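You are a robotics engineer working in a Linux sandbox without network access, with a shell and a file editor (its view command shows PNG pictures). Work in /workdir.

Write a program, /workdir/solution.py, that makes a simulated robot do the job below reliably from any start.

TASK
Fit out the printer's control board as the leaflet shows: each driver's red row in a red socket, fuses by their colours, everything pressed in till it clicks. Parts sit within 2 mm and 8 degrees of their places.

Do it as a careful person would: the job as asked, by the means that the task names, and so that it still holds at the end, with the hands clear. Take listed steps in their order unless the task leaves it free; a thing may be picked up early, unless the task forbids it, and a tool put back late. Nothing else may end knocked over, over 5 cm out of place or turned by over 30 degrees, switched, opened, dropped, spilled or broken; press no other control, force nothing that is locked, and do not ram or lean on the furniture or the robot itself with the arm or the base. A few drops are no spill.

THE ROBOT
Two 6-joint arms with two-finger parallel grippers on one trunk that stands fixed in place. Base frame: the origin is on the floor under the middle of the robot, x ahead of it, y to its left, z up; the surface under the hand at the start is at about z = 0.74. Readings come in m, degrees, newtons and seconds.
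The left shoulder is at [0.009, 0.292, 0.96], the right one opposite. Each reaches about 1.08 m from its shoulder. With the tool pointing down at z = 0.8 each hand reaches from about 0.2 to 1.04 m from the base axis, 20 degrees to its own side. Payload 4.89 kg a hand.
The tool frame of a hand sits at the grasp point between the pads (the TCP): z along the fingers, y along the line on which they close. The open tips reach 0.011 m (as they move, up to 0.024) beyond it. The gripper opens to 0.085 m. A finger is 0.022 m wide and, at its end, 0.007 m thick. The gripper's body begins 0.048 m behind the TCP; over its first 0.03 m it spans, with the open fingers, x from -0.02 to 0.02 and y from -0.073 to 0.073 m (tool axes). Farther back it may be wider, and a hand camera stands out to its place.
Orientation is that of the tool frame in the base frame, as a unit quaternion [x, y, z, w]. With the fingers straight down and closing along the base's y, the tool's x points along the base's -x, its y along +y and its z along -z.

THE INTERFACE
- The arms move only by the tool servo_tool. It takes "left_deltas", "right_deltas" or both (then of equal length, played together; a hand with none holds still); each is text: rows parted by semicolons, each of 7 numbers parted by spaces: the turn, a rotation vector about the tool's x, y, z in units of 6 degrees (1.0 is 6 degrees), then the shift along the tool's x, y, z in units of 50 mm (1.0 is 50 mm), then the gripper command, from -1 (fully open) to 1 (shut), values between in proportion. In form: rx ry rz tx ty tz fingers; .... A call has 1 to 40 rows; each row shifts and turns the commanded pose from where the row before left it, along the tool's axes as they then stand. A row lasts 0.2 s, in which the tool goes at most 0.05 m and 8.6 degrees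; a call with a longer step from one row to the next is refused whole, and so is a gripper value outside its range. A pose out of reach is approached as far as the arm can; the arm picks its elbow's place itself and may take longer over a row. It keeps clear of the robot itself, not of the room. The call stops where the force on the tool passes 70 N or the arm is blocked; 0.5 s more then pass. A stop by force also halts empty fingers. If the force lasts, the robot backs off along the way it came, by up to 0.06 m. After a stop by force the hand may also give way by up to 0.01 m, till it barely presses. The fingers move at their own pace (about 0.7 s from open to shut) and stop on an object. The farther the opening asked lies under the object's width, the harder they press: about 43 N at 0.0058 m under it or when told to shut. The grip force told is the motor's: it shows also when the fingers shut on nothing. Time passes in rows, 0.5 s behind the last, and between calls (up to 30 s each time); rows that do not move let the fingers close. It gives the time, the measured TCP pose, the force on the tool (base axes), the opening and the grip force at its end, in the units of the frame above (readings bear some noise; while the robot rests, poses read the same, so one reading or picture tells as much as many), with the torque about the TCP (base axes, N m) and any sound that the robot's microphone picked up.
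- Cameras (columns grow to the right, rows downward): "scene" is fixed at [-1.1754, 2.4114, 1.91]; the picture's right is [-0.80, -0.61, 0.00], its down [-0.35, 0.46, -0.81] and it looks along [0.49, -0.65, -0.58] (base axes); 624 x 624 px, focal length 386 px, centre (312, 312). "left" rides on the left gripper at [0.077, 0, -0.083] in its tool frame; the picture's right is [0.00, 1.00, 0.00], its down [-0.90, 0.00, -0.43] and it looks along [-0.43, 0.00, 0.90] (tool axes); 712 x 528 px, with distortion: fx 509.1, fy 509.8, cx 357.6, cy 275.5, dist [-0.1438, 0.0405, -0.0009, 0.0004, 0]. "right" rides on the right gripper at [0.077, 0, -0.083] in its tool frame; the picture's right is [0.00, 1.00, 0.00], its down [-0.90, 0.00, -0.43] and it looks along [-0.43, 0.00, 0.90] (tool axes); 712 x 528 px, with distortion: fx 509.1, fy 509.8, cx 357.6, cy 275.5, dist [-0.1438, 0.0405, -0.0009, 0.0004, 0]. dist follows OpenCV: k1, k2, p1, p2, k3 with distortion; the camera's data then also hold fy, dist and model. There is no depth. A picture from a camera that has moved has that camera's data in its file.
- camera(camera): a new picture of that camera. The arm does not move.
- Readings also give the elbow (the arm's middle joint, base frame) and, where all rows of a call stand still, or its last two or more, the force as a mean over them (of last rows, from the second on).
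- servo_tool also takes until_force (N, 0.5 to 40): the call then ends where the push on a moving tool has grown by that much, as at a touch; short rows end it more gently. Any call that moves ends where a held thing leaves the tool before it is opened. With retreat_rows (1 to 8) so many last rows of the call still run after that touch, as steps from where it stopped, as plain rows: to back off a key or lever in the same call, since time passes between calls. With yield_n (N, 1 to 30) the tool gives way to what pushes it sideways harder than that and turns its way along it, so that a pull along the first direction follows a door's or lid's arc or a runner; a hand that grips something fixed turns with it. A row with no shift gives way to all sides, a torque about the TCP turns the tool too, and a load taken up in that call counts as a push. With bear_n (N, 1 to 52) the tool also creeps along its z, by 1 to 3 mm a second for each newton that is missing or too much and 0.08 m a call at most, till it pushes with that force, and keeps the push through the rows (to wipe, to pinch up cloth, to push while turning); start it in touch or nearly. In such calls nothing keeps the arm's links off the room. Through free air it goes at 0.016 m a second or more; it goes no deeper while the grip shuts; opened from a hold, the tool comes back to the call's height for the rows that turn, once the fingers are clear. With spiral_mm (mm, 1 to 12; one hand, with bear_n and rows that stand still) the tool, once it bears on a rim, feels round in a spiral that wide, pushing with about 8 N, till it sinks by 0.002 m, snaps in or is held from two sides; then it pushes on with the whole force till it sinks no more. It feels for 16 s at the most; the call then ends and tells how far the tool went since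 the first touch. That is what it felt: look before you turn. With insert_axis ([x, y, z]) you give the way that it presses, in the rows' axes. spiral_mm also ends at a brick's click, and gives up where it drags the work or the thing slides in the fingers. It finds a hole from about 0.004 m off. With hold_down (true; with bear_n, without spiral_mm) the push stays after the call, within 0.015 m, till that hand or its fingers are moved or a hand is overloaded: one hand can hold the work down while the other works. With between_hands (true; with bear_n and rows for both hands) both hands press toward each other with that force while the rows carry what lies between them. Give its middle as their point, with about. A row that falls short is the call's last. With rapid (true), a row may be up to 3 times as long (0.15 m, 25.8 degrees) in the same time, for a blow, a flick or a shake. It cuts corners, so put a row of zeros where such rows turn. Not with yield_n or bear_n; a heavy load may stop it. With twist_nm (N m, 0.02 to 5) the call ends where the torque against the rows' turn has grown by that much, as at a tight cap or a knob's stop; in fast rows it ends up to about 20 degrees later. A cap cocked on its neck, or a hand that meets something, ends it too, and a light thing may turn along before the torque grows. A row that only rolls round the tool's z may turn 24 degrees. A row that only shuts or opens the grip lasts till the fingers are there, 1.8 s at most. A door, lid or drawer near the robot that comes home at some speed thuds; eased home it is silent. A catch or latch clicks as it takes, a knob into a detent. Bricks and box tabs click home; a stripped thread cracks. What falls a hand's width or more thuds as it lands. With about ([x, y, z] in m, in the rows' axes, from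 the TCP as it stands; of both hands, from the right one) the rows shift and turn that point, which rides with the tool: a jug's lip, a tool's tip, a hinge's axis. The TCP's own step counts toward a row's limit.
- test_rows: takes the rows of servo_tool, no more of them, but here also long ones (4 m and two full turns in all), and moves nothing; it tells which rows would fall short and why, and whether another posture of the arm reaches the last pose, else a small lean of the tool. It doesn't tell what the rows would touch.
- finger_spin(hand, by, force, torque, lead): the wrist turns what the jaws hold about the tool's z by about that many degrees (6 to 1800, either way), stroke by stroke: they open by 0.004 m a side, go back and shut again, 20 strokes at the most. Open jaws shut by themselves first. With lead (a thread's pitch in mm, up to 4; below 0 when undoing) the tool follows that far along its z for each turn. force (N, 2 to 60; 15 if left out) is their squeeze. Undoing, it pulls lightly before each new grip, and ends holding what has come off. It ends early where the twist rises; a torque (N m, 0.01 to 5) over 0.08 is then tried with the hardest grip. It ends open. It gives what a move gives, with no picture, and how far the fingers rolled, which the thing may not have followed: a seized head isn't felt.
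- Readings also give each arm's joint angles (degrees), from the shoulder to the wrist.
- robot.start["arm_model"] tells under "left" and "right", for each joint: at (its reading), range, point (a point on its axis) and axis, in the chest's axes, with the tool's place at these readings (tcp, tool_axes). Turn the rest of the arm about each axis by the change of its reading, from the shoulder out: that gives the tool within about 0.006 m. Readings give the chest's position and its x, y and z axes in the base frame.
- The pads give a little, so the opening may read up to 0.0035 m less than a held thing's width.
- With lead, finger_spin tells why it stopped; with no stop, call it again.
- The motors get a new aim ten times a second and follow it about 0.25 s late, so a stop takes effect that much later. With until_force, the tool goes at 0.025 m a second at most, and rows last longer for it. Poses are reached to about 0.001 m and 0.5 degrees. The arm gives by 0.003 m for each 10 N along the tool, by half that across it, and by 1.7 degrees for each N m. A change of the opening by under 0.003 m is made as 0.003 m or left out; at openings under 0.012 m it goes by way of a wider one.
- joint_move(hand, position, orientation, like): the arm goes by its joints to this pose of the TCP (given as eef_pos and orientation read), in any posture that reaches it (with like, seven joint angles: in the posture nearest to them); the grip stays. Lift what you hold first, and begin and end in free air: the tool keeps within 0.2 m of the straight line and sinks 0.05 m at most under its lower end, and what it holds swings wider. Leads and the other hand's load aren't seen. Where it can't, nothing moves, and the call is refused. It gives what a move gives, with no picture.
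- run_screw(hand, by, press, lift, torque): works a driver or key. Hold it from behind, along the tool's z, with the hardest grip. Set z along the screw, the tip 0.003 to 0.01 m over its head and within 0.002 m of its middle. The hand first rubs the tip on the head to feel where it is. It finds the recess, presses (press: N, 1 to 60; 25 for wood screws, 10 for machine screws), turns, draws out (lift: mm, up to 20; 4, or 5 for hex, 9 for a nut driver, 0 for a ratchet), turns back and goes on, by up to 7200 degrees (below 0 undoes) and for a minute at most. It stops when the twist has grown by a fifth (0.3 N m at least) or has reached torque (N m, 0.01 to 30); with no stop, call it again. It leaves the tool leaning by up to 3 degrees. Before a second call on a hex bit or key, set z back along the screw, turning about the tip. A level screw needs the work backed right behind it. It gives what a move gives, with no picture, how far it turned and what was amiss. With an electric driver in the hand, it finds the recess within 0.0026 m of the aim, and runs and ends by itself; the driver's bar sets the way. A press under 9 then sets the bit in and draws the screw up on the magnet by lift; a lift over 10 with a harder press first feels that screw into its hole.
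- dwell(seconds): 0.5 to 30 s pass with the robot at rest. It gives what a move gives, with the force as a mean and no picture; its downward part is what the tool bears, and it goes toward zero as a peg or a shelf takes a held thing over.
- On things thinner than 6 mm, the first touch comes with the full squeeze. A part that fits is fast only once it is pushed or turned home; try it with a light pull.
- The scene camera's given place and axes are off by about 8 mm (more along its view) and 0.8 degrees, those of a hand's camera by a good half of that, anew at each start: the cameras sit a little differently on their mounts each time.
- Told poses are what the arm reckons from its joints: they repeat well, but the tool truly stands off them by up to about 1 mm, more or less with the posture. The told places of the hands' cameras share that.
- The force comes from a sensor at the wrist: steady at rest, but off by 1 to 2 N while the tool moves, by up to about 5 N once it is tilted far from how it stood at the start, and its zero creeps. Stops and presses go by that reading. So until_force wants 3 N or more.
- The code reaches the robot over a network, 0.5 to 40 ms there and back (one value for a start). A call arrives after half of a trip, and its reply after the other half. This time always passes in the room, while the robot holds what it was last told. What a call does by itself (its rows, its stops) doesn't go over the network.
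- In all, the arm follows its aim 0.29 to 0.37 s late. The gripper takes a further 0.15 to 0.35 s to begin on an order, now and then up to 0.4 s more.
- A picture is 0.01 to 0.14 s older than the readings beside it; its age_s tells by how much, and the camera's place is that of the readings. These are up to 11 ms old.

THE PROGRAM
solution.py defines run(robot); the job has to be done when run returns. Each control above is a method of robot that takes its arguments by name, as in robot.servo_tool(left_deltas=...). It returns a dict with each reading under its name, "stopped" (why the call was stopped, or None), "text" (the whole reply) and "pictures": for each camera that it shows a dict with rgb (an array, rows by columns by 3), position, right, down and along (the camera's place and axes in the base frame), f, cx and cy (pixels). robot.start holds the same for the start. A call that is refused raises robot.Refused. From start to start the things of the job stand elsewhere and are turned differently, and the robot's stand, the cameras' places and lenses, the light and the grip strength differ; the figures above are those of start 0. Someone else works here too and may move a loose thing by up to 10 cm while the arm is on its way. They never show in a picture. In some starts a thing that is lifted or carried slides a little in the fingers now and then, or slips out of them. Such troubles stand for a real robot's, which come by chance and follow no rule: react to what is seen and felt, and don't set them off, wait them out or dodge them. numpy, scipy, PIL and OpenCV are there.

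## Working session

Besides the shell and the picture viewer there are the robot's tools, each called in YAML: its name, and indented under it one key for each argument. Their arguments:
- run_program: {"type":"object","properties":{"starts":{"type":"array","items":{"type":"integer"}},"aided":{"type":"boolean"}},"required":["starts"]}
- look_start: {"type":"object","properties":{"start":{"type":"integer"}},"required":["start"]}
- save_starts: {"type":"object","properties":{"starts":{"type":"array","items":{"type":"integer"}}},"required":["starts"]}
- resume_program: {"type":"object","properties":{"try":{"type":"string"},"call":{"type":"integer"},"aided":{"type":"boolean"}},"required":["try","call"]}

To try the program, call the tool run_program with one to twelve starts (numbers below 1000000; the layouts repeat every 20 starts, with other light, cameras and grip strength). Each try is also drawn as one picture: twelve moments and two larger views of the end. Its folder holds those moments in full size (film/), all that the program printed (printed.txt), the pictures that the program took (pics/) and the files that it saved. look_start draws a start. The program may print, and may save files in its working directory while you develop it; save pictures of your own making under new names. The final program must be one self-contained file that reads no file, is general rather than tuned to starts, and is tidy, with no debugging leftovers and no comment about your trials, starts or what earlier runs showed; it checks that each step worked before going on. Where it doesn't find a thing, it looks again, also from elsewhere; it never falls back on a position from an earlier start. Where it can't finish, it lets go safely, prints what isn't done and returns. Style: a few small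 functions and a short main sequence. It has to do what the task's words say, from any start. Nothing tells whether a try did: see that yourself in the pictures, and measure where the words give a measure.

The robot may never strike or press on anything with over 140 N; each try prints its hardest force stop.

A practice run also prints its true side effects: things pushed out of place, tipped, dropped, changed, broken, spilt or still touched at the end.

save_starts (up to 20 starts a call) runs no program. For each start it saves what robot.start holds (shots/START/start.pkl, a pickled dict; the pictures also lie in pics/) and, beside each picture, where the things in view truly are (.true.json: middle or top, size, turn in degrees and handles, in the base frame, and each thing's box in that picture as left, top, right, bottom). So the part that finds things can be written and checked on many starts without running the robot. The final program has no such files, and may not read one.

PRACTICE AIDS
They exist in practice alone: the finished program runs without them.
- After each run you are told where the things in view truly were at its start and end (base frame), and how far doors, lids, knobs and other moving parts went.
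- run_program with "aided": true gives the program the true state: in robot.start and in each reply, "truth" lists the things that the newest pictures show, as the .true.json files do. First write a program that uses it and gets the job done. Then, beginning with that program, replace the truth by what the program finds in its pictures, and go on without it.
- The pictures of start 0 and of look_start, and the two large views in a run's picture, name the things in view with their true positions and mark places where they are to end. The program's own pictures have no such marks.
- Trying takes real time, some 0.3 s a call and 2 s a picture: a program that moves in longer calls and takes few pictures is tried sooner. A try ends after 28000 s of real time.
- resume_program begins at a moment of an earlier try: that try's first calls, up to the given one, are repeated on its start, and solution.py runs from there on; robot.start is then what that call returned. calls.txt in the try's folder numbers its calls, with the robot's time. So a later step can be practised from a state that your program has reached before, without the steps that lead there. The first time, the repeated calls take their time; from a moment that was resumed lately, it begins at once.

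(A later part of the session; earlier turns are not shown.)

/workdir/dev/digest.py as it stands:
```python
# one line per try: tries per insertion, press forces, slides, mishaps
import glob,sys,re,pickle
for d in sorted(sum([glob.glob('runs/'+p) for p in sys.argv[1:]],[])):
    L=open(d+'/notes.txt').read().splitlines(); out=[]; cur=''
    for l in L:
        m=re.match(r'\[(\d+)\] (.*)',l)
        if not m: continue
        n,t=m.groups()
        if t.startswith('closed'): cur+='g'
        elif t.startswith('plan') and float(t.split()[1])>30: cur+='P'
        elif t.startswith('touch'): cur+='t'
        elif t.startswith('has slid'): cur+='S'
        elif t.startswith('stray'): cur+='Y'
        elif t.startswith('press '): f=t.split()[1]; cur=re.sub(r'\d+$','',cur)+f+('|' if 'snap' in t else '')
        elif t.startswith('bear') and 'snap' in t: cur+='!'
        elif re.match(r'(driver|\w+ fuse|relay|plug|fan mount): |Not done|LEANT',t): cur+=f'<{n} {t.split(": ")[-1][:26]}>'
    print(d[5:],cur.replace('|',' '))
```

```bash
cd /workdir; cat src/60_plan.py src/70_act.py src/90_main.py
```

```text
# ---------------------------------------------------------------- planning

@dataclass
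class Carry:
    """One way to carry a part: the tool's pose in the part's frame, the width held, and where the part goes."""
    cost: float
    grip: np.ndarray = None
    width: float = 0.0
    goal: Thing = None
    play: float = 7 * MM

    @property
    def opening(self):
        return max(self.width + self.play, 13 * MM)


def both_ways(carry):
    return [replace(carry, grip=carry.grip @ pose(rotation=turn(Z, roll))) for roll in (0, 180)]


def approach(tool):
    """The steepest way up along the pads."""
    return unit(Z - tool[:3, 1] * tool[2, 1])


def grips(thing, goal, seating):
    """The carries by the part's handles whose fingertips keep off what it rests on now and at the goal."""
    ups, found = [thing.pose[2, :3], goal.pose[2, :3]], []
    for rank, (closing, height, width, lowest) in enumerate(thing.shape.handles):
        if seating and lowest is None or np.abs(ups @ closing).max() > 0.45:
            continue
        centre, width = height * MM * Z, width * MM
        floors = [(up, (thing.shape.corners @ up).min() + 1.2 * MM) for up in ups] + ([(Z, lowest * MM)] if lowest else [])
        tips = np.array(list(product((-0.011, 0.011), (-width / 2 - 0.011, width / 2 + 0.011), (0,))))
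        for degrees in range(-24, 25, 3) if seating else range(-78, 79, 3):
            along = turn(closing, degrees) @ unit(closing * (closing @ ups[1]) - ups[1])
            tilt = angle(along, -ups[0])
            if tilt > 79:
                continue
            frame, tip = axes(along, np.cross(closing, along)), centre + 7 * MM * along
            for up, level in floors * 4:
                away = up - closing * (closing @ up)
                tip = tip + away / (away @ up) * max(level - ((tip + tips @ frame.T) @ up).min(), 0)
            x, _, z = (centre - tip) @ frame / MM
            on_pad = min(11 - abs(x), -z, 5)
            cost = 0.5 * rank + 3 * closing[2] + (tilt / 45) ** 2 + (degrees / (14 if seating else 45)) ** 2 + 0.4 * (5 - on_pad)
            if on_pad > 0.3:
                found += both_ways(Carry(cost, pose(tip - fingertip(width) * along, frame), width, goal))
    return found


def pinches(thing, goal):
    """The carries that get a part out of a tight place by whatever of it the pads can squeeze squarely."""
    part, up, found = thing.shape, thing.pose[2, :3], []
    closings = [*np.eye(3)[np.abs(up) < 0.65], *(heading(yaw) @ thing.pose[:3, :3] for yaw in range(0, 180, 15))]
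    for closing, lean, aside, depth in product(closings, range(-40, 41, 20), range(-15, 16, 5), range(7, -9, -3)):
        along = turn(closing, lean) @ unit(closing * (closing @ up) - up)
        frame = axes(along, np.cross(closing, along))
        tip = part.middle + frame @ (aside, 0, depth) * MM
        points = (np.r_[part.corners, part.outline[0]] - tip) @ frame / MM
        bite = np.minimum(11 - np.abs(points[:, 0]), -points[:, 2])
        across = points[bite > 0, 1]
        low, high = across.min(initial=0), across.max(initial=0)
        touched = [points[(bite > 1.5) & (np.abs(points[:, 1] - side) < 0.4)][:, ::2] for side in (low, high)]
        if high - low > 4 and all(map(len, touched)) and (skew := cdist(*touched).min() / (high - low)) < 0.4:
            cost = (lean / 30) ** 2 + (aside / 7) ** 2 + 0.3 * (7 - depth) + 10 * skew + 15 * (1 - np.abs(closing).max())
            grip = pose(tip + frame[:, 1] * (low + high) / 2 * MM - fingertip((high - low) * MM) * along, frame)
            for play, more in ((7, 0), (3.5, 2)):
                found += both_ways(Carry(cost + more, grip, (high - low) * MM, goal, play * MM))
    return found


def hindrance(bench, tool, gap, scene):
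    """A cost for having the hand there: infinite if it cannot be, 0 with plenty of room."""
    arm, hand = bench.arm, hand_at(tool, gap)
    if not (arm.reaches(tool) and arm.reaches(bench.raised(tool), 0)):
        return np.inf
    bulk = arm.bulk(tool)
    points = np.r_[hand.points, bulk]
    if bench.table.clearance(points) < 0.7 * MM or hand.room(scene, MM) < 0.7 * MM or bench.board.clearance(bulk, 0.01) < 0.01:
        return np.inf
    tight = 1 - hand.at(shifted(tool, 4 * MM * Z)).room(scene, 5 * MM) / (5 * MM)
    failed = sum(distance(tool, T) < 0.03 and swivel(tool, T) < 25 for T in bench.failures)
    return (6 * tight ** 2 + 6 * bench.table.cluttered(points) + 2 * (not arm.reaches(tool, 15 * MM))
            + 100 * max(bench.lift(points, TABLE_Z), 0) + 5 * failed)


def best_carry(bench, thing, carries, scene, limit):
    """The cheapest of the carries, with what hinders it at both ends, if that costs less than the limit."""
    best = Carry(limit)
    for carry in sorted(carries, key=lambda carry: carry.cost):
        for end in (thing, carry.goal):
            tool = end.pose @ carry.grip
            if carry.cost < best.cost:
                carry.cost += hindrance(bench, tool, carry.opening, scene)
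            hands = (hand_at(shifted(tool, back * MM * approach(tool)), carry.opening) for back in (0, 5, 10, 20))
            if carry.cost < best.cost and any(hand.room([end, *scene], MM) < 0.7 * MM for hand in hands):
                carry.cost = np.inf
        best = min(best, carry, key=lambda carry: carry.cost)
    return best if best.goal else Carry(np.inf)


def find_station(bench, scene):
    """A pose on the table near its edge, with free room around, where the hand can come in nearly level."""
    table, options, best = bench.table, [], (np.inf, None)
    level = pose((-0.016, 0, 0.02), turn(Y, -77) @ DOWN)
    for side, yaw, depth in product(np.arange(*table.ends, 0.015), range(-30, 31, 10), (68, 60, 52)):
        station = table.pose @ pose((depth * MM, side, 0), turn(Z, yaw))
        room = min(thing.clearance(station[None, :3, 3], 0.07) for thing in scene)
        if room > 0.025 and bench.arm.reaches(station @ level, 0.01):
            options.append((40 * (0.07 - room) + abs(yaw) / 30 + 5 * abs(side) + (68 - depth) / 10, station))
    for cost, station in sorted(options, key=lambda option: option[0]):
        if cost < best[0]:
            cost += max(hindrance(bench, shifted(station @ level, slack * table.pose[:3, 0]), 0.03, scene) for slack in (0, 2 * MM))
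            best = min(best, (cost, station), key=lambda option: option[0])
    if best[1] is None:
        raise Trouble("there is no free place near the table's edge")
    return best[1]


def seated(board, seat):
    """The seat's part in each way that it may sit on the board."""
    return [Thing(seat.part, board.pose @ pose(np.array(seat.place) * MM, turn(Z, yaw)))
            for yaw in ((0,) if seat.part.keyed else (0, 180))]


def plan(bench, thing, seat, regrasp=5):
    """The next carry on the cheapest way to the seat, by way of up to two stops, and whether it is the last."""
    scene = bench.scene(thing)

    def onward(start, ends, best, ways=grips):
        for rest_of_way, end in sorted(ends, key=lambda pair: pair[0]):
            if rest_of_way < best.cost:
                carry = best_carry(bench, start, ways(start, end, rest_of_way == 0), scene, best.cost - rest_of_way)
                best = min(best, replace(carry, cost=carry.cost + rest_of_way), key=lambda carry: carry.cost)
        return best

    ends = seats = [(0, goal) for goal in seated(bench.board, seat)]
    best = onward(thing, seats, Carry(np.inf))
    if best.cost > 2 * regrasp and thing.shape is not FAN_MOUNT:
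        station = find_station(bench, scene)
        stops = [thing.at(station @ pose(rotation=turn(Z, yaw)) @ rest)
                 for rest in thing.shape.rests for yaw in range(0, 360, 90)]
        for _ in range(2):
            ends = [(onward(stop, ends, Carry(best.cost - regrasp)), stop) for stop in stops]
            ends = [(carry.cost + regrasp, stop) for carry, stop in ends if carry.goal]
            best = onward(thing, ends, best)
        foot = np.r_[thing.middle[:2], thing.corners[:, 2].min() - MM]
        anyhow = thing.at(shifted(thing.pose, station[:3, 3] - foot))
        if np.linalg.norm(anyhow.middle - thing.middle) > 0.03:
            best = onward(thing, [(6 * regrasp, anyhow)], best, lambda start, end, _: pinches(start, end))
    if not best.goal:
        raise Trouble("there is no way to take hold of it")
    return best, any(best.goal is goal for _, goal in seats)


# ---------------------------------------------------------------- handling

def inspect(bench, thing):
    """The loose part on the table as two close views show it, or None."""
    views, part = bench.look_twice(thing.middle, 0.2), thing.shape
    bench.loose = [other for other in bench.loose if other is not thing]
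    scene = [bench.board, *bench.loose]
    near = [spot for spot in spots(views[0], part, thing.middle[2]) if np.linalg.norm(spot - thing.middle) < 0.04]
    spot = min(near, key=lambda spot: np.linalg.norm(spot - thing.middle), default=thing.middle)
    score, seen = settle(views, resting(views[0], part, spot, scene), (0.3, 0.3, 15, 4, 4, 1.5), scene, (5, 3, 2))
    if seen:
        note("raw", score, show(seen))  # DBG
        lying = seen.at(shifted(seen.pose, (TABLE_Z - seen.corners[:, 2].min()) * Z))
        seen = lying if lying.room(bench.loose, MM) else seen
    if near and score < 0.7:
        score, seen = max((score + 0.1, seen), askew(views, part, spot, scene), key=lambda pair: pair[0])
    note("inspect", score, seen and show(seen), seen and (seen.middle - thing.middle) * 1e3); keep("inspect", seen, score=score)  # DBG
    if seen:
        bench.loose.insert(0, seen)
    else:
        bench.failures.append(pose(thing.middle))
    return seen


def lower(arm, target, force=4, way=Z):
    """Go down to the target, at last slowly and along that way, till something is touched. Tells the height that is left."""
    far, near = (shifted(target, min(gap * MM, (arm.aim - target)[2, 3]) * way) for gap in (20, 8))
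    arm.play(arm.between(arm.aim, far, 5 * MM) + arm.between(far, near, 5 * MM) + arm.between(near, target, MM), until_force=force)
    note("lower", (arm.tool - target)[:3, 3] * 1e3, arm.force, arm.reply["stopped"] and arm.reply["stopped"][:80])  # DBG
    return (arm.tool - target)[2, 3] if arm.reply["stopped"] else 0.0


def rise(bench):
    """Go straight up to the travelling height, slowly at first."""
    arm = bench.arm
    clear = shifted(arm.aim, 0.012 * Z)
    arm.play(arm.between(arm.aim, clear, 4 * MM) + arm.between(clear, bench.raised(clear), 0.015))


def take(bench, thing, carry):
    """Close the fingers on the part and lift it. For a thin one they first go down till they touch the table."""
    arm, tool = bench.arm, thing.pose @ carry.grip
    arm.opening = carry.opening
    bench.travel(shifted(tool, 0.02 * approach(tool)))
    bench.failures.append(tool)
    deeper = 3.5 * MM * (thing.corners[:, 2].max() < TABLE_Z + 7 * MM)
    if lower(arm, shifted(tool, -deeper * approach(tool)), way=approach(tool)) > 3.5 * MM + deeper:
        raise Trouble("the fingers met something above it")
    arm.jaws(0)
    note("closed", arm.gap * 1e3, carry.width * 1e3, arm.force, (arm.tool - tool)[:3, 3] * 1e3, arm.reply[arm.side + '_finger_force'])  # DBG
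    if arm.gap > carry.width + 2.5 * MM:
        let_go(bench, carry.opening)
        raise Trouble("what the fingers hold is too wide")
    bench.loose.remove(thing)
    miss = (inverse(arm.tool) @ tool)[:3, 3] * (1, 0, 1)
    arm.held, bench.way_back = thing.at(shifted(inverse(carry.grip), miss)), replace(carry, goal=thing)
    arm.check_grip()
    rise(bench)
    bench.failures.pop()


def let_go(bench, opening):
    bench.arm.held = None
    bench.arm.jaws(opening)
    rise(bench)


def set_down(bench, carry, leeway=12 * MM):
    """Put the held part down at the carry's goal, if it gets within the leeway of it."""
    tool = carry.goal.pose @ inverse(bench.arm.held.pose)
    bench.travel(tool)
    if lower(bench.arm, shifted(tool, -3 * MM * Z)) > leeway:
        raise Trouble("something is in the way on the table")
    let_go(bench, carry.opening)
    bench.loose.insert(0, carry.goal)


def slid(view, held, scene, frame):
    """The held part, moved if the picture clearly shows that it has slid or pivoted between the pads."""
    guesses = [held.at(nudged(held.pose, np.r_[np.radians(pivot) * frame[:, 1], shift * MM * frame[:, 0]], held.middle))
               for pivot in range(-20, 21, 5) for shift in np.arange(-6, 6.1, 1.5)]
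    guesses.sort(key=lambda guess: swivel(guess.pose, held.pose) * 5 - colour_support([view], guess, scene))
    guesses = [held.at(shifted(held.pose, side * MM * frame[:, 1])) for side in (-1, 0, 1)] + guesses[:12]
    fits = [fit([view], guess, (0.2, 0.3, 0.3, 1.5, 0.6, 0.1), scene, (5, 3, 2), frame) for guess in guesses]
    return max([held] + fits, key=lambda thing: likeness([view], thing, scene) + 0.1 * (thing is held) - swivel(thing.pose, held.pose) / 50)


def sight(bench, carry):
    """Correct the held part's pose in the fingers, and the board's pose, from a new picture.

    One picture tells little about the part's distance, so that stays as it was.
    """
    view, board = bench.arm.look(), levelled(bench.board)
    gripped = bench.arm.held.at(view.tool @ bench.arm.held.pose)
    line = axes(gripped.middle - view.camera[:3, 3], view.tool[:3, 0])
    held = fit([view], gripped, (0.2, 0.2, 0.3, 0.5, 0.3, 0.1), [board], frame=line)
    if edge_support([view], held, [board]) < 0.55:
        before = held  # DBG
        held = slid(view, held, [board], line)
        if held is not before: note("has slid", (held.middle - gripped.middle) @ line * 1e3, swivel(held.pose, gripped.pose), np.array([(edge_support([view], t, [board]), likeness([view], t, [board])) for t in (before, held)]).ravel())  # DBG
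    board = fit([view], board, (0.1, 0.1, 0.5, 1.5, 1.5, 0.7), [held])
    note("sight held", (held.middle - gripped.middle) @ view.tool[:3, :3] * 1e3, Rotation.from_matrix(held.pose[:3, :3] @ gripped.pose[:3, :3].T).as_rotvec(degrees=True) @ view.tool[:3, :3], edge_support([view], held, [board]), "board", (board.middle - bench.board.middle) * 1e3, round(board.pose[2, 3] * 1e3, 1), bearing(board.pose[:3, 0]) - bearing(bench.board.pose[:3, 0]), edge_support([view], board, [held])); keep("sight", held, board, gripped)  # DBG
    if edge_support([view], board, [held]) < 0.3:
        raise Trouble("the board is not where it was")
    bench.arm.held, bench.board = held.at(inverse(view.tool) @ held.pose), board
    if edge_support([view], held, [board]) < 0.22 or swivel(bench.arm.held.pose, inverse(carry.grip)) > 12:
        raise Trouble("it has shifted in the fingers")
    flipped = held.at(held.pose @ pose(rotation=turn(Z, 180)))
    if held.shape.keyed and likeness([view], flipped, [board]) > likeness([view], held, [board]) + 0.06:
        raise Trouble("it is the wrong way round")


def steer(arm, target, tolerance):
    """Hop till the held part stands right over its place: the arm ignores steps under a millimetre."""
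    aim, corners = target, arm.held.corners
    for _ in range(6):
        arm.play(arm.between(arm.aim, shifted(aim, 3 * MM * Z), 4 * MM) + [aim])
        error = np.linalg.norm((apply(target, corners) - apply(arm.tool, corners))[:, :2], axis=1).max()
        note("steer", error * 1e3, step_to(target, arm.tool, target[:3, 3]) * [57.3, 57.3, 57.3, 1e3, 1e3, 1e3])  # DBG
        if error < tolerance:
            break
        aim = nudged(arm.aim, 0.7 * step_to(target, arm.tool, target[:3, 3]), target[:3, 3])


def feel(arm, above, tolerance):
    """Bring the held part straight down from that pose till it touches."""
    steer(arm, above, tolerance)
    lower(arm, shifted(arm.aim, -12 * MM * Z), 5)


def correct_distance(arm, height):
    """The held part stands on a rim that it seemed to be this high above: correct that along the line of sight."""
    line = arm.held.middle - arm.lens[:3, 3]
    if abs(height) < 4.5 * MM:
        arm.held = arm.held.at(shifted(arm.held.pose, -height * line / (line @ arm.tool[2, :3])))


def press(arm, mouth=np.inf):
    """Push down ever harder till it clicks, slips aside, or won't get below the mouth's height. Tells if it clicked.

    The bending arm would push sideways too, so it gives way to that.
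    """
    start, idle = arm.tool, arm.force
    for force in (8, 16, 24, 32, 40, 46, 52, 52):
        arm.bear(force, (arm.force - idle) * 0.25 * MM)
        note("press", force, arm.tool[:3, 3] * 1e3, arm.force, arm.reply.get("heard"), (arm.aim - arm.tool)[:2, 3] * 1e3, (arm.tool[2, 3] - mouth) * 1e3 - 1)  # DBG
        if arm.clicked or np.linalg.norm((arm.tool - start)[:2, 3]) > 3 * MM or force >= 24 and arm.tool[2, 3] > mouth:
            break
    if arm.clicked:
        arm.bear(max(force, 16))
    arm.bear(2, (arm.tool - arm.aim)[:3, 3])
    return arm.clicked


def press_on_top(bench, thing):
    """Press a part that sticks in its socket with the shut fingers, till it clicks."""
    arm, top = bench.arm, apply(thing.pose, thing.shape.high[:, 2].max() * Z)
    frames = [turn(Z, yaw) @ turn(Y, -lean) @ DOWN for lean in (0, 8, 16, 24) for yaw in range(0, 360, 15)]
    tool = min((pose(top - fingertip(0) * frame[:, 2], frame) for frame in frames),
               key=lambda tool: angle(tool[:3, 2], -Z) + hindrance(bench, shifted(tool, 2 * MM * Z), 0, [bench.board]))
    arm.jaws(0)
    bench.travel(tool)
    bench.failures.append(pose(thing.middle))
    arm.clicked = False
    lower(arm, shifted(tool, -3 * MM * Z))
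    if not press(arm):
        raise Trouble("it does not click")
    rise(bench)


def insert(bench, seat, carry):
    """Lead the held part into its seat and press it till it clicks. Gives the part.

    A touch on the rim first tells how far down the part hangs. One that sticks is left there, not pulled out.
    """
    arm, home = bench.arm, inverse(bench.board.pose) @ carry.goal.pose

    def over(height, aside=(0, 0, 0)):
        shift = bench.board.pose[:3, :3] @ (aside + (seat.depth + height) * Z) * MM
        return shifted(bench.board.pose @ home, shift) @ inverse(arm.held.pose)

    def height():
        return (arm.tool - over(0))[2, 3]

    def state(tag):  # DBG
        d = inverse(bench.board.pose @ home) @ arm.tool @ arm.held.pose  # DBG
        tr = [t for t in arm.reply.get('truth', []) if np.linalg.norm(np.array(t['centre']) - apply(bench.board.pose @ home, seat.part.middle)) < 0.015 and 'unit' not in t['name']]  # DBG
        note(tag, (d[:3, 3] * 1e3 - seat.depth * Z) * (np.sign(home[0, 0]), np.sign(home[0, 0]), 1), Rotation.from_matrix(d[:3, :3]).as_rotvec(degrees=True), arm.force, round(arm.gap * 1e3, 1), arm.reply.get('heard'), [(t['centre'], t['yaw'], t['tilt']) for t in tr])  # DBG
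    bench.travel(over(0))
    sight(bench, carry)
    lower(arm, over(9))
    for attempt, aside in enumerate((0 * X, 0 * X, 0.8 * X, -0.8 * X, 0.8 * Y, -0.8 * Y)):
        sight(bench, carry)
        feel(arm, over(3.5, seat.rim), 0.9 * MM)
        state("rim")  # DBG
        correct_distance(arm, max(height(), 0) if attempt else height())
        arm.move(over(9), 4 * MM)
        sight(bench, carry)
        arm.clicked, mouth = False, over(-1)[2, 3]
        feel(arm, over(3.5, aside), 0.45 * MM)
        state("touch")  # DBG
        if height() > MM:
            correct_distance(arm, height())
        elif press(arm, mouth) or arm.tool[2, 3] < mouth:
            state("pressed")  # DBG
            thing = arm.held.at(arm.tool @ arm.held.pose)
            let_go(bench, carry.opening)
            if not arm.clicked:
                raise Trouble("it sticks in its socket")
            return thing
        arm.move(over(9), 4 * MM)
    raise Trouble("it does not go in")


def with_part(board, thing):
    """The board with a seated part as a piece of it."""
    ranges = apply(inverse(board.pose) @ thing.pose, np.stack([thing.shape.low, thing.shape.high], 1)) / MM
    return Thing(Shape(board.shape.boxes + [(box[0], *new.T) for box, new in zip(thing.shape.boxes, ranges)]), board.pose)


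# ---------------------------------------------------------------- the job

def empty_hand(bench):
    """Lift the hand, and put what it holds back where it was taken from."""
    rise(bench)
    if bench.arm.held:
        set_down(bench, bench.way_back, np.inf)


def take_stock(bench, part, mishaps):
    """Look everything over again, each time from a little elsewhere."""
    empty_hand(bench)
    locate_board(bench)
    survey(bench, 0.06 * (mishaps % 3 - 1))
    if bench.watched and np.abs(bench.watched[0].corners - bench.board.corners).max() < 0.015:
        find_strays(bench, part)
    else:
        bench.watched = None


def troubles(bench, thing):
    return sum(np.linalg.norm(T[:3, 3] - thing.middle) < 0.03 for T in bench.failures)


def next_thing(bench, part):
    """A loose part of that kind: one that has fallen on the board, else an easy one that lies in the way."""
    def rank(thing):
        return troubles(bench, thing), max(apply(inverse(bench.table.pose), thing.middle)[0], 0.08)

    things = sorted((thing for thing in bench.loose if thing.shape is part), key=rank)
    for thing in things:
        if thing.middle[2] > bench.board.pose[2, 3]:
            return thing
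    hints = [hint for hint in bench.hints if hint.shape is part and not troubles(bench, hint)]
    for thing in things[:1] + (hints[:4] if all(troubles(bench, thing) for thing in things) else []):
        if seen := inspect(bench, thing):
            return seen
    raise Trouble("it is not to be seen")


def nearest_way(bench, seat, thing):
    return min(seated(bench.board, seat), key=lambda goal: swivel(goal.pose, thing.pose))


def advance(bench, seat):
    """Take a part one step nearer to the seat. Gives the part once it is home."""
    thing = next_thing(bench, seat.part)
    offset = inverse(nearest_way(bench, seat, thing).pose) @ thing.pose
    in_socket = np.hypot(*offset[:2, 3]) < 1.6 * MM and offset[2, 3] < (seat.depth + 1) * MM and swivel(offset, pose()) < 9
    note('offset', offset[:3, 3] * 1e3, swivel(offset, pose())) if thing.middle[2] > 0.78 else 0  # DBG
    if in_socket and troubles(bench, thing) < 2:
        press_on_top(bench, thing)
    elif not in_socket or offset[2, 3] > 0.7 * MM:
        carry, last = plan(bench, thing, seat)
        note('plan', carry.cost, carry.width * 1e3, angle((thing.pose @ carry.grip)[:3, 2], -Z), angle((carry.goal.pose @ carry.grip)[:3, 2], -Z), show(carry.goal))  # DBG
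        take(bench, thing, carry)
        return insert(bench, seat, carry) if last else set_down(bench, carry)
    bench.loose.remove(thing)
    return thing


def confirm(bench, seat, thing):
    """Count the clicked part as a piece of the board from now on, unless new pictures show its seat empty."""
    bare, thing = bench.board, nearest_way(bench, seat, thing)
    bench.board = with_part(bare, thing)
    try:
        views = view_board(bench)
    except Trouble:
        bench.watched = None
        return
    thing, bare = thing.at(bench.board.pose @ inverse(bare.pose) @ thing.pose), bare.at(bench.board.pose)
    seen = fit(views, thing, (1, 1, 1, 0.5, 0.5, 2), [bare], (4, 3, 2))
    note("confirm", likeness(views, seen, [bare]), (seen.middle - thing.middle) @ bench.board.pose[:3, :3] * 1e3)  # DBG
    if likeness(views, seen, [bare]) < 0.33:
        bench.board = bare
        raise Trouble("it is not in its seat")
    watch_board(bench, views)


def fit_part(bench, seat):
    """Bring a part to the seat, step by step, and take stock anew after each mishap."""
    mishaps, stale, bench.failures = 0, False, []
    for _ in range(30):
        try:
            if stale:
                take_stock(bench, seat.part, mishaps)
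                stale = False
            checkpoint(bench, seat)  # DBG
            if not bench.watched:
                watch_board(bench, view_board(bench))
            if thing := advance(bench, seat):
                return confirm(bench, seat, thing)
        except Trouble as trouble:
            print(f"{seat.part.name}: {trouble}")
            mishaps, stale = mishaps + 1, True
            if mishaps == 9:
                break
    raise Trouble(f"the {seat.part.name} could not be fitted")


def insist(step, *arguments):
    """Do a step, in up to three attempts."""
    for _ in range(2):
        with suppress(Trouble):
            return step(*arguments)
    return step(*arguments)


def fit_all(bench):
    """Fill the seats in their order. However that ends, the hand ends empty and clear."""
    try:
        while bench.seats:
            fit_part(bench, bench.seats[0])
            bench.seats.pop(0)
    finally:
        insist(empty_hand, bench)


def run(robot):
    seats = list(SEATS)
    try:
        bench = choose_arm(robot, seats)
        for step in (find_table, calibrate, survey):
            insist(step, bench)
        fit_all(bench)
        print("All parts have clicked into their seats.")
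    except Trouble as trouble:
        print(f"Stopped: {trouble}. Not fitted: {', '.join(seat.part.name for seat in seats)}.")
```

run_program:
  starts: [3,10,17,18,19,26]
  aided: true

```text
start 3: the program ran to its end; ended at 1847 s after 828 calls; force stops 0; side effects: none; picture: runs/031_start3/film.png
truly, at the start (base frame, m): control unit middle [0.836, -0.156, 0.786], turned -81.0 degrees; stepper driver middle [0.736, 0.0, 0.747], turned 63.0 degrees; stepper driver middle [0.657, 0.013, 0.747], turned -158.0 degrees; stepper driver middle [0.926, 0.012, 0.747], turned 93.0 degrees; stepper driver middle [0.729, 0.047, 0.747], turned -67.0 degrees; stepper driver middle [0.793, -0.002, 0.751], turned 83.0 degrees; red fuse middle [0.903, -0.345, 0.742], turned 77.0 degrees; blue fuse middle [0.725, -0.384, 0.742], turned -133.0 degrees; yellow fuse middle [0.894, -0.43, 0.742], turned 131.0 degrees; relay middle [0.686, -0.475, 0.748], turned -178.0 degrees; terminal plug middle [0.77, -0.491, 0.746], turned -164.0 degrees; fan mount middle [0.655, -0.134, 0.747], turned -101.0 degrees; red tape gun middle [0.816, 0.209, 0.769], turned 10.0 degrees; fuse rack middle [0.802, -0.32, 0.745], turned -90.0 degrees; shipping carton right bottom flap middle [0.7, 0.415, 0.744], turned to -0.0 degrees (shut 90.0, open 0.0)
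truly, at the end (base frame, m): control unit middle [0.836, -0.156, 0.786], turned -81.0 degrees; stepper driver middle [0.856, -0.153, 0.807], turned -82.0 degrees; stepper driver middle [0.848, -0.098, 0.807], turned -81.0 degrees; stepper driver middle [0.864, -0.208, 0.807], turned -82.0 degrees; stepper driver middle [0.852, -0.125, 0.807], turned -81.0 degrees; stepper driver middle [0.86, -0.181, 0.807], turned -81.0 degrees; red fuse middle [0.8, -0.087, 0.805], turned -81.0 degrees; blue fuse middle [0.805, -0.112, 0.805], turned -81.0 degrees; yellow fuse middle [0.808, -0.138, 0.805], turned -81.0 degrees; relay middle [0.811, -0.172, 0.81], turned -81.0 degrees; terminal plug middle [0.811, -0.202, 0.805], turned -81.0 degrees; fan mount middle [0.856, -0.153, 0.833], turned -81.0 degrees; red tape gun middle [0.816, 0.209, 0.769], turned 10.0 degrees; fuse rack middle [0.802, -0.32, 0.745], turned -90.0 degrees; control board leaflet middle [1.112, -0.096, 0.873], turned -93.0 degrees; shipping carton left bottom flap middle [0.7, 0.625, 0.748], turned to 0.0 degrees (shut 90.0, open 0.0)
truly, parts that move: shipping carton right bottom flap turns from 90 (shut) to 0 (open) degrees: -0 at the start, -0 to -0 on the way, -0 at the end; shipping carton left bottom flap turns from 90 (shut) to 0 (open) degrees: 0 at the start, 0 to 0 on the way, 0 at the end; shipping carton front bottom flap turns from 90 (shut) to 0 (open) degrees: 0 at the start, 0 to 0 on the way, 0 at the end; shipping carton back bottom flap turns from 90 (shut) to 0 (open) degrees: 0 at the start, 0 to 0 on the way, 0 at the end; shipping carton back wall turns from 90 (shut) to 0 (open) degrees: 178 at the start, 178 to 178 on the way, 178 at the end; shipping carton back top flap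 turns from 90 (shut) to 0 (open) degrees: 0 at the start, 0 to 0 on the way, 0 at the end; shipping carton right wall turns from 90 (shut) to 0 (open) degrees: 2 at the start, 2 to 2 on the way, 2 at the end; shipping carton right top flap turns from 90 (shut) to 0 (open) degrees: -0 at the start, -0 to -0 on the way, -0 at the end
[378] red fuse: it is not in the fingers
[828] All parts have clicked into their seats.
[828] cpu 221.517

start 10: the program ran to its end; ended at 1987 s after 925 calls; force stops 0; side effects: none; picture: runs/031_start10/film.png
truly, at the start (base frame, m): control unit middle [0.835, -0.24, 0.786], turned 7.0 degrees; stepper driver middle [0.895, -0.045, 0.747], turned 56.0 degrees; stepper driver middle [0.804, 0.014, 0.747], turned -89.0 degrees; stepper driver middle [0.747, -0.064, 0.747], turned 31.0 degrees; stepper driver middle [0.887, -0.002, 0.747], turned 87.0 degrees; stepper driver middle [0.824, -0.034, 0.747], turned 31.0 degrees; red fuse middle [0.938, -0.371, 0.742], turned 154.0 degrees; blue fuse middle [0.678, -0.451, 0.742], turned 127.0 degrees; yellow fuse middle [0.934, -0.438, 0.742], turned -94.0 degrees; relay middle [0.688, -0.3, 0.748], turned 123.0 degrees; terminal plug middle [0.636, -0.291, 0.746], turned -178.0 degrees; terminal plug middle [0.644, -0.236, 0.746], turned 68.0 degrees; fan mount middle [0.665, -0.052, 0.747], turned -76.0 degrees; fuse rack middle [0.802, -0.37, 0.745], turned -90.0 degrees; red tape gun middle [0.816, 0.159, 0.769], turned 10.0 degrees
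truly, at the end (base frame, m): control unit middle [0.835, -0.24, 0.786], turned 7.0 degrees; stepper driver middle [0.888, -0.213, 0.807], turned 7.0 degrees; stepper driver middle [0.805, -0.223, 0.807], turned 7.0 degrees; stepper driver middle [0.777, -0.227, 0.807], turned 7.0 degrees; stepper driver middle [0.86, -0.217, 0.807], turned 7.0 degrees; stepper driver middle [0.832, -0.22, 0.807], turned 7.0 degrees; red fuse middle [0.764, -0.274, 0.805], turned 7.0 degrees; blue fuse middle [0.79, -0.271, 0.805], turned 7.0 degrees; yellow fuse middle [0.816, -0.267, 0.805], turned 7.0 degrees; relay middle [0.85, -0.265, 0.81], turned -173.0 degrees; terminal plug middle [0.881, -0.267, 0.805], turned 7.0 degrees; terminal plug middle [0.91, -0.264, 0.805], turned 7.0 degrees; fan mount middle [0.832, -0.22, 0.833], turned 7.0 degrees; fuse rack middle [0.802, -0.37, 0.745], turned -90.0 degrees; control board leaflet middle [1.12, -0.178, 0.873], turned -93.0 degrees; red tape gun middle [0.816, 0.159, 0.769], turned 10.0 degrees
truly, parts that move: shipping carton left bottom flap turns from 90 (shut) to 0 (open) degrees: 0 at the start, 0 to 0 on the way, 0 at the end; shipping carton right bottom flap turns from 90 (shut) to 0 (open) degrees: -0 at the start, -0 to -0 on the way, -0 at the end; shipping carton right wall turns from 90 (shut) to 0 (open) degrees: 2 at the start, 2 to 2 on the way, 2 at the end; shipping carton right top flap turns from 90 (shut) to 0 (open) degrees: -0 at the start, -0 to -0 on the way, -0 at the end
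[489] blue fuse: it is not in the fingers
[720] plug: something is in the way on the table
[722] plug: it is not in the fingers
[925] All parts have clicked into their seats.
[925] cpu 254.06

start 17: the program ran to its end; ended at 2428 s after 1061 calls; force stops 0; side effects: none; picture: runs/031_start17/film.png
truly, at the start (base frame, m): control unit middle [0.806, -0.123, 0.786], turned -98.0 degrees; stepper driver middle [0.763, 0.066, 0.747], turned -39.0 degrees; stepper driver middle [0.656, 0.002, 0.747], turned 142.0 degrees; stepper driver middle [0.769, 0.02, 0.747], turned -5.0 degrees; stepper driver middle [0.905, 0.089, 0.747], turned 79.0 degrees; stepper driver middle [0.916, -0.041, 0.747], turned 45.0 degrees; red fuse middle [0.914, -0.261, 0.742], turned -29.0 degrees; blue fuse middle [0.661, -0.322, 0.742], turned 67.0 degrees; yellow fuse middle [0.746, -0.374, 0.742], turned 51.0 degrees; relay middle [0.914, -0.184, 0.748], turned 70.0 degrees; terminal plug middle [0.625, -0.139, 0.746], turned -88.0 degrees; terminal plug middle [0.973, -0.45, 0.746], turned -2.0 degrees; fan mount middle [0.676, -0.15, 0.747], turned -89.0 degrees; red tape gun middle [0.816, 0.209, 0.769], turned 10.0 degrees; fuse rack middle [0.802, -0.32, 0.745], turned -90.0 degrees
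truly, at the end (base frame, m): control unit middle [0.806, -0.123, 0.786], turned -98.0 degrees; stepper driver middle [0.83, -0.098, 0.807], turned -97.0 degrees; stepper driver middle [0.833, -0.07, 0.807], turned -98.0 degrees; stepper driver middle [0.826, -0.126, 0.807], turned -97.0 degrees; stepper driver middle [0.822, -0.153, 0.807], turned -97.0 degrees; stepper driver middle [0.818, -0.181, 0.807], turned -97.0 degrees; red fuse middle [0.791, -0.046, 0.805], turned -98.0 degrees; blue fuse middle [0.788, -0.072, 0.805], turned -98.0 degrees; yellow fuse middle [0.784, -0.098, 0.805], turned -98.0 degrees; relay middle [0.778, -0.131, 0.81], turned -97.0 degrees; terminal plug middle [0.768, -0.16, 0.805], turned -98.0 degrees; terminal plug middle [0.764, -0.189, 0.805], turned -98.0 degrees; fan mount middle [0.826, -0.126, 0.833], turned -98.0 degrees; red tape gun middle [0.816, 0.209, 0.769], turned 10.0 degrees; control board leaflet middle [1.101, -0.103, 0.873], turned -88.0 degrees; fuse rack middle [0.802, -0.32, 0.745], turned -90.0 degrees
truly, parts that move: shipping carton left bottom flap turns from 90 (shut) to 0 (open) degrees: 0 at the start, 0 to 0 on the way, 0 at the end; shipping carton front bottom flap turns from 90 (shut) to 0 (open) degrees: 0 at the start, 0 to 0 on the way, 0 at the end; shipping carton back bottom flap turns from 90 (shut) to 0 (open) degrees: 0 at the start, 0 to 0 on the way, 0 at the end; shipping carton back wall turns from 90 (shut) to 0 (open) degrees: 178 at the start, 178 to 178 on the way, 178 at the end; shipping carton right bottom flap turns from 90 (shut) to 0 (open) degrees: -0 at the start, -0 to -0 on the way, -0 at the end; shipping carton right wall turns from 90 (shut) to 0 (open) degrees: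 2 at the start, 2 to 2 on the way, 2 at the end; shipping carton back top flap turns from 90 (shut) to 0 (open) degrees: 0 at the start, 0 to 0 on the way, 0 at the end; shipping carton right top flap turns from 90 (shut) to 0 (open) degrees: -0 at the start, -0 to -0 on the way, -0 at the end
[308] driver: it is not in the fingers
[785] plug: it sticks in its socket
[857] plug: it sticks in its socket
[1061] All parts have clicked into their seats.
[1061] cpu 361.897

start 18: the program ran to its end; ended at 1902 s after 882 calls; force stops 0; side effects: none; picture: runs/031_start18/film.png
truly, at the start (base frame, m): control unit middle [0.787, -0.265, 0.786], turned -85.0 degrees; stepper driver middle [0.661, -0.095, 0.747], turned 131.0 degrees; stepper driver middle [0.678, -0.016, 0.747], turned -154.0 degrees; stepper driver middle [0.805, -0.113, 0.751], turned -109.0 degrees; stepper driver middle [0.793, -0.026, 0.747], turned 81.0 degrees; stepper driver middle [0.728, -0.111, 0.747], turned 121.0 degrees; red fuse middle [0.929, -0.248, 0.742], turned 117.0 degrees; blue fuse middle [0.767, -0.451, 0.745], turned 58.0 degrees; yellow fuse middle [0.858, -0.475, 0.745], turned -106.0 degrees; relay middle [0.93, -0.377, 0.748], turned -154.0 degrees; terminal plug middle [0.689, -0.461, 0.746], turned -12.0 degrees; fan mount middle [0.657, -0.301, 0.747], turned -80.0 degrees; red tape gun middle [0.816, 0.109, 0.769], turned 10.0 degrees; shipping carton right bottom flap middle [0.7, 0.315, 0.744], turned to -0.0 degrees (shut 90.0, open 0.0); shipping carton back bottom flap middle [0.696, 0.345, 0.751], turned to 0.0 degrees (shut 90.0, open 0.0)
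truly, at the end (base frame, m): control unit middle [0.788, -0.265, 0.786], turned -85.0 degrees; stepper driver middle [0.803, -0.207, 0.807], turned -85.0 degrees; stepper driver middle [0.805, -0.235, 0.807], turned -85.0 degrees; stepper driver middle [0.813, -0.319, 0.807], turned -85.0 degrees; stepper driver middle [0.81, -0.291, 0.807], turned -85.0 degrees; stepper driver middle [0.808, -0.263, 0.807], turned -85.0 degrees; red fuse middle [0.757, -0.193, 0.805], turned 95.0 degrees; blue fuse middle [0.759, -0.219, 0.805], turned -85.0 degrees; yellow fuse middle [0.761, -0.245, 0.805], turned -85.0 degrees; relay middle [0.762, -0.279, 0.81], turned -85.0 degrees; terminal plug middle [0.762, -0.339, 0.805], turned -85.0 degrees; terminal plug middle [0.759, -0.309, 0.805], turned -85.0 degrees; fan mount middle [0.808, -0.263, 0.833], turned 95.0 degrees; fuse rack middle [0.848, -0.455, 0.745], turned -79.0 degrees; control board leaflet middle [1.09, -0.341, 0.873], turned -90.0 degrees; shipping carton left bottom flap middle [0.7, 0.525, 0.748], turned to 0.0 degrees (shut 90.0, open 0.0)
truly, parts that move: shipping carton right bottom flap turns from 90 (shut) to 0 (open) degrees: -0 at the start, -0 to -0 on the way, -0 at the end; shipping carton back bottom flap turns from 90 (shut) to 0 (open) degrees: 0 at the start, 0 to 0 on the way, 0 at the end; shipping carton left bottom flap turns from 90 (shut) to 0 (open) degrees: 0 at the start, 0 to 0 on the way, 0 at the end; shipping carton back wall turns from 90 (shut) to 0 (open) degrees: 178 at the start, 178 to 178 on the way, 178 at the end; shipping carton back top flap turns from 90 (shut) to 0 (open) degrees: 0 at the start, 0 to 0 on the way, 0 at the end; shipping carton right wall turns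 from 90 (shut) to 0 (open) degrees: 2 at the start, 2 to 2 on the way, 2 at the end; shipping carton right top flap turns from 90 (shut) to 0 (open) degrees: -0 at the start, -0 to -0 on the way, -0 at the end
[328] driver: it is not in the fingers
[537] yellow fuse: it is not in the fingers
[882] All parts have clicked into their seats.
[882] cpu 261.63

start 19: the program ran to its end; ended at 1676 s after 786 calls; force stops 0; side effects: none; picture: runs/031_start19/film.png
truly, at the start (base frame, m): control unit middle [0.824, -0.257, 0.786], turned -86.0 degrees; stepper driver middle [0.692, -0.131, 0.747], turned 74.0 degrees; stepper driver middle [0.685, -0.036, 0.747], turned 28.0 degrees; stepper driver middle [0.739, -0.115, 0.747], turned 111.0 degrees; stepper driver middle [0.938, -0.086, 0.747], turned -93.0 degrees; stepper driver middle [0.779, -0.075, 0.751], turned 73.0 degrees; red fuse middle [0.928, -0.352, 0.742], turned -170.0 degrees; blue fuse middle [0.83, -0.531, 0.742], turned 25.0 degrees; yellow fuse middle [0.845, -0.438, 0.745], turned -142.0 degrees; relay middle [0.708, -0.529, 0.748], turned -71.0 degrees; terminal plug middle [0.873, -0.577, 0.746], turned 16.0 degrees; fan mount middle [0.683, -0.297, 0.747], turned 77.0 degrees; red tape gun middle [0.816, 0.109, 0.769], turned 10.0 degrees; shipping carton right bottom flap middle [0.7, 0.315, 0.744], turned to -0.0 degrees (shut 90.0, open 0.0); shipping carton back bottom flap middle [0.696, 0.345, 0.751], turned to 0.0 degrees (shut 90.0, open 0.0)
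truly, at the end (base frame, m): control unit middle [0.824, -0.257, 0.786], turned -86.0 degrees; stepper driver middle [0.842, -0.227, 0.807], turned -86.0 degrees; stepper driver middle [0.84, -0.199, 0.807], turned -85.0 degrees; stepper driver middle [0.844, -0.255, 0.807], turned -86.0 degrees; stepper driver middle [0.849, -0.311, 0.807], turned -86.0 degrees; stepper driver middle [0.846, -0.283, 0.807], turned -86.0 degrees; red fuse middle [0.794, -0.185, 0.805], turned -86.0 degrees; blue fuse middle [0.796, -0.211, 0.805], turned -86.0 degrees; yellow fuse middle [0.798, -0.237, 0.805], turned -86.0 degrees; relay middle [0.799, -0.271, 0.81], turned -85.0 degrees; terminal plug middle [0.795, -0.301, 0.805], turned -86.0 degrees; terminal plug middle [0.797, -0.331, 0.805], turned -86.0 degrees; fan mount middle [0.844, -0.255, 0.833], turned 94.0 degrees; fuse rack middle [0.815, -0.447, 0.745], turned -91.0 degrees; red tape gun middle [0.816, 0.109, 0.769], turned 10.0 degrees; control board leaflet middle [1.107, -0.305, 0.873], turned -85.0 degrees
truly, parts that move: shipping carton right bottom flap turns from 90 (shut) to 0 (open) degrees: -0 at the start, -0 to -0 on the way, -0 at the end; shipping carton back bottom flap turns from 90 (shut) to 0 (open) degrees: 0 at the start, 0 to 0 on the way, 0 at the end; shipping carton left bottom flap turns from 90 (shut) to 0 (open) degrees: 0 at the start, 0 to 0 on the way, 0 at the end; shipping carton right wall turns from 90 (shut) to 0 (open) degrees: 2 at the start, 2 to 2 on the way, 2 at the end; shipping carton back top flap turns from 90 (shut) to 0 (open) degrees: 0 at the start, 0 to 0 on the way, 0 at the end; shipping carton back wall turns from 90 (shut) to 0 (open) degrees: 178 at the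 start, 178 to 178 on the way, 178 at the end; shipping carton right top flap turns from 90 (shut) to 0 (open) degrees: -0 at the start, -0 to -0 on the way, -0 at the end
[786] All parts have clicked into their seats.
[786] cpu 182.896

start 26: the program ran to its end; ended at 2865 s after 1183 calls; force stops 0; side effects: none; picture: runs/031_start26/film.png
truly, at the start (base frame, m): control unit middle [0.832, -0.16, 0.786], turned -90.0 degrees; stepper driver middle [0.648, -0.14, 0.747], turned -143.0 degrees; stepper driver middle [0.805, 0.025, 0.747], turned -84.0 degrees; stepper driver middle [0.927, -0.045, 0.747], turned 88.0 degrees; stepper driver middle [0.712, -0.01, 0.747], turned 135.0 degrees; stepper driver middle [0.875, 0.028, 0.747], turned -85.0 degrees; red fuse middle [0.867, -0.287, 0.744], turned 133.0 degrees; blue fuse middle [0.787, -0.413, 0.742], turned -33.0 degrees; yellow fuse middle [0.784, -0.332, 0.745], turned 46.0 degrees; relay middle [0.953, -0.359, 0.748], turned -31.0 degrees; terminal plug middle [0.639, -0.288, 0.746], turned -64.0 degrees; terminal plug middle [0.651, -0.21, 0.746], turned 86.0 degrees; fan mount middle [0.716, -0.167, 0.747], turned 91.0 degrees; fuse rack middle [0.802, -0.32, 0.745], turned -90.0 degrees; red tape gun middle [0.816, 0.209, 0.769], turned 10.0 degrees
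truly, at the end (base frame, m): control unit middle [0.832, -0.16, 0.786], turned -90.0 degrees; stepper driver middle [0.852, -0.104, 0.807], turned -90.0 degrees; stepper driver middle [0.852, -0.16, 0.807], turned -90.0 degrees; stepper driver middle [0.852, -0.216, 0.807], turned -90.0 degrees; stepper driver middle [0.852, -0.132, 0.807], turned -90.0 degrees; stepper driver middle [0.852, -0.188, 0.807], turned -90.0 degrees; red fuse middle [0.807, -0.086, 0.805], turned -90.0 degrees; blue fuse middle [0.807, -0.112, 0.805], turned -90.0 degrees; yellow fuse middle [0.807, -0.138, 0.805], turned -90.0 degrees; relay middle [0.805, -0.172, 0.81], turned 90.0 degrees; terminal plug middle [0.8, -0.202, 0.805], turned -90.0 degrees; terminal plug middle [0.8, -0.232, 0.805], turned -90.0 degrees; fan mount middle [0.852, -0.16, 0.833], turned 90.0 degrees; red tape gun middle [0.816, 0.209, 0.769], turned 10.0 degrees; fuse rack middle [0.802, -0.32, 0.745], turned -90.0 degrees; shipping carton left bottom flap middle [0.7, 0.625, 0.748], turned to 0.0 degrees (shut 90.0, open 0.0)
truly, parts that move: shipping carton left bottom flap turns from 90 (shut) to 0 (open) degrees: 0 at the start, 0 to 0 on the way, 0 at the end; shipping carton front bottom flap turns from 90 (shut) to 0 (open) degrees: 0 at the start, 0 to 0 on the way, 0 at the end; shipping carton back bottom flap turns from 90 (shut) to 0 (open) degrees: 0 at the start, 0 to 0 on the way, 0 at the end; shipping carton back wall turns from 90 (shut) to 0 (open) degrees: 178 at the start, 178 to 178 on the way, 178 at the end; shipping carton right bottom flap turns from 90 (shut) to 0 (open) degrees: -0 at the start, -0 to -0 on the way, -0 at the end; shipping carton right wall turns from 90 (shut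) to 0 (open) degrees: 2 at the start, 2 to 2 on the way, 2 at the end; shipping carton back top flap turns from 90 (shut) to 0 (open) degrees: 0 at the start, 0 to 0 on the way, 0 at the end; shipping carton right top flap turns from 90 (shut) to 0 (open) degrees: -0 at the start, -0 to -0 on the way, -0 at the end
[275] driver: it is not in the fingers
[450] red fuse: the fingers met something above it
[500] red fuse: the fingers met something above it
[547] red fuse: the fingers met something above it
[593] red fuse: there is no way to take hold of it
[646] red fuse: the fingers met something above it
[961] plug: it is not in the fingers
[1183] All parts have clicked into their seats.
[1183] cpu 382.553
```

```bash
cd /workdir; python3 dev/digest.py '031*'; python3 dev/bias.py '031*'; grep -l LEANT runs/031*/printed.txt
```

```text
031_start10 ggt24 ggt16 gggt16 gggt32 gggt24 ggt16 gg<489 it is not in the fingers>ggt16 ggt16 ggt32 g<720 something is in the way on><722 it is not in the fingers>ggt24 ggt24 gt24 
031_start17 ggt24 ggt16 gggt32 ggg<308 it is not in the fingers>Ygt16 gggt32 ggt32 ggt24 ggt24 ggt32 ggt52<785 it sticks in its socket>YgSt52<857 it sticks in its socket>Ygt24 gggt24 gt16 
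031_start18 ggt24 gggt24 ggt24 ggt32 g<328 it is not in the fingers>gt24 ggt16 ggt32 Pg<537 it is not in the fingers>ggt24 ggt32 ggt16 gggt24 gt24 
031_start19 ggt32 ggt24 ggt32 gt24 ggt16 ggt24 ggt24 Pgggt32 ggt24 ggt24 ggt24 gt32 
031_start26 ggt16 ggt24 ggt16 gg<275 it is not in the fingers>gt24 Pgggt32 P<450 the fingers met something >P<500 the fingers met something >P<547 the fingers met something ><593 there is no way to take ho>P<646 the fingers met something >Pgggt32 ggt16 ggt24 ggt24 g<961 it is not in the fingers>gggt24 ggt24 gt32 
031_start3 ggt16 ggt32 ggt24 gt24 gggt24 g<378 it is not in the fingers>ggt16 ggt24 ggt32 ggt32 ggt24 ggt24 gt16 
driver       30 mean x y rim [-0.24 -0.05 -0.65] sd [0.44 0.42 0.56]
fuse         18 mean x y rim [ 0.13  0.21 -0.46] sd [0.55 0.4  0.51]
relay        6 mean x y rim [0.26 0.09 0.97] sd [0.63 0.37 1.39]
plug         12 mean x y rim [-2.37  0.28 -0.16] sd [8.46 0.69 0.72]
mount        6 mean x y rim [ 1.26 -0.06  1.33] sd [0.65 0.82 0.9 ]
031_start10  12 mean x y rim [-0.01  0.14  0.18] sd [0.7  0.59 1.33]
031_start17  12 mean x y rim [ 0.07  0.1  -0.19] sd [0.6  0.59 0.98]
031_start18  12 mean x y rim [ 0.07 -0.07 -0.38] sd [0.85 0.6  0.68]
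031_start19  12 mean x y rim [ 0.11  0.11 -0.37] sd [0.49 0.36 0.54]
031_start26  12 mean x y rim [ 0.17  0.17 -0.59] sd [0.36 0.39 1.11]
031_start3   12 mean x y rim [-2.41  0.02  0.01] sd [8.47 0.57 0.65]
```

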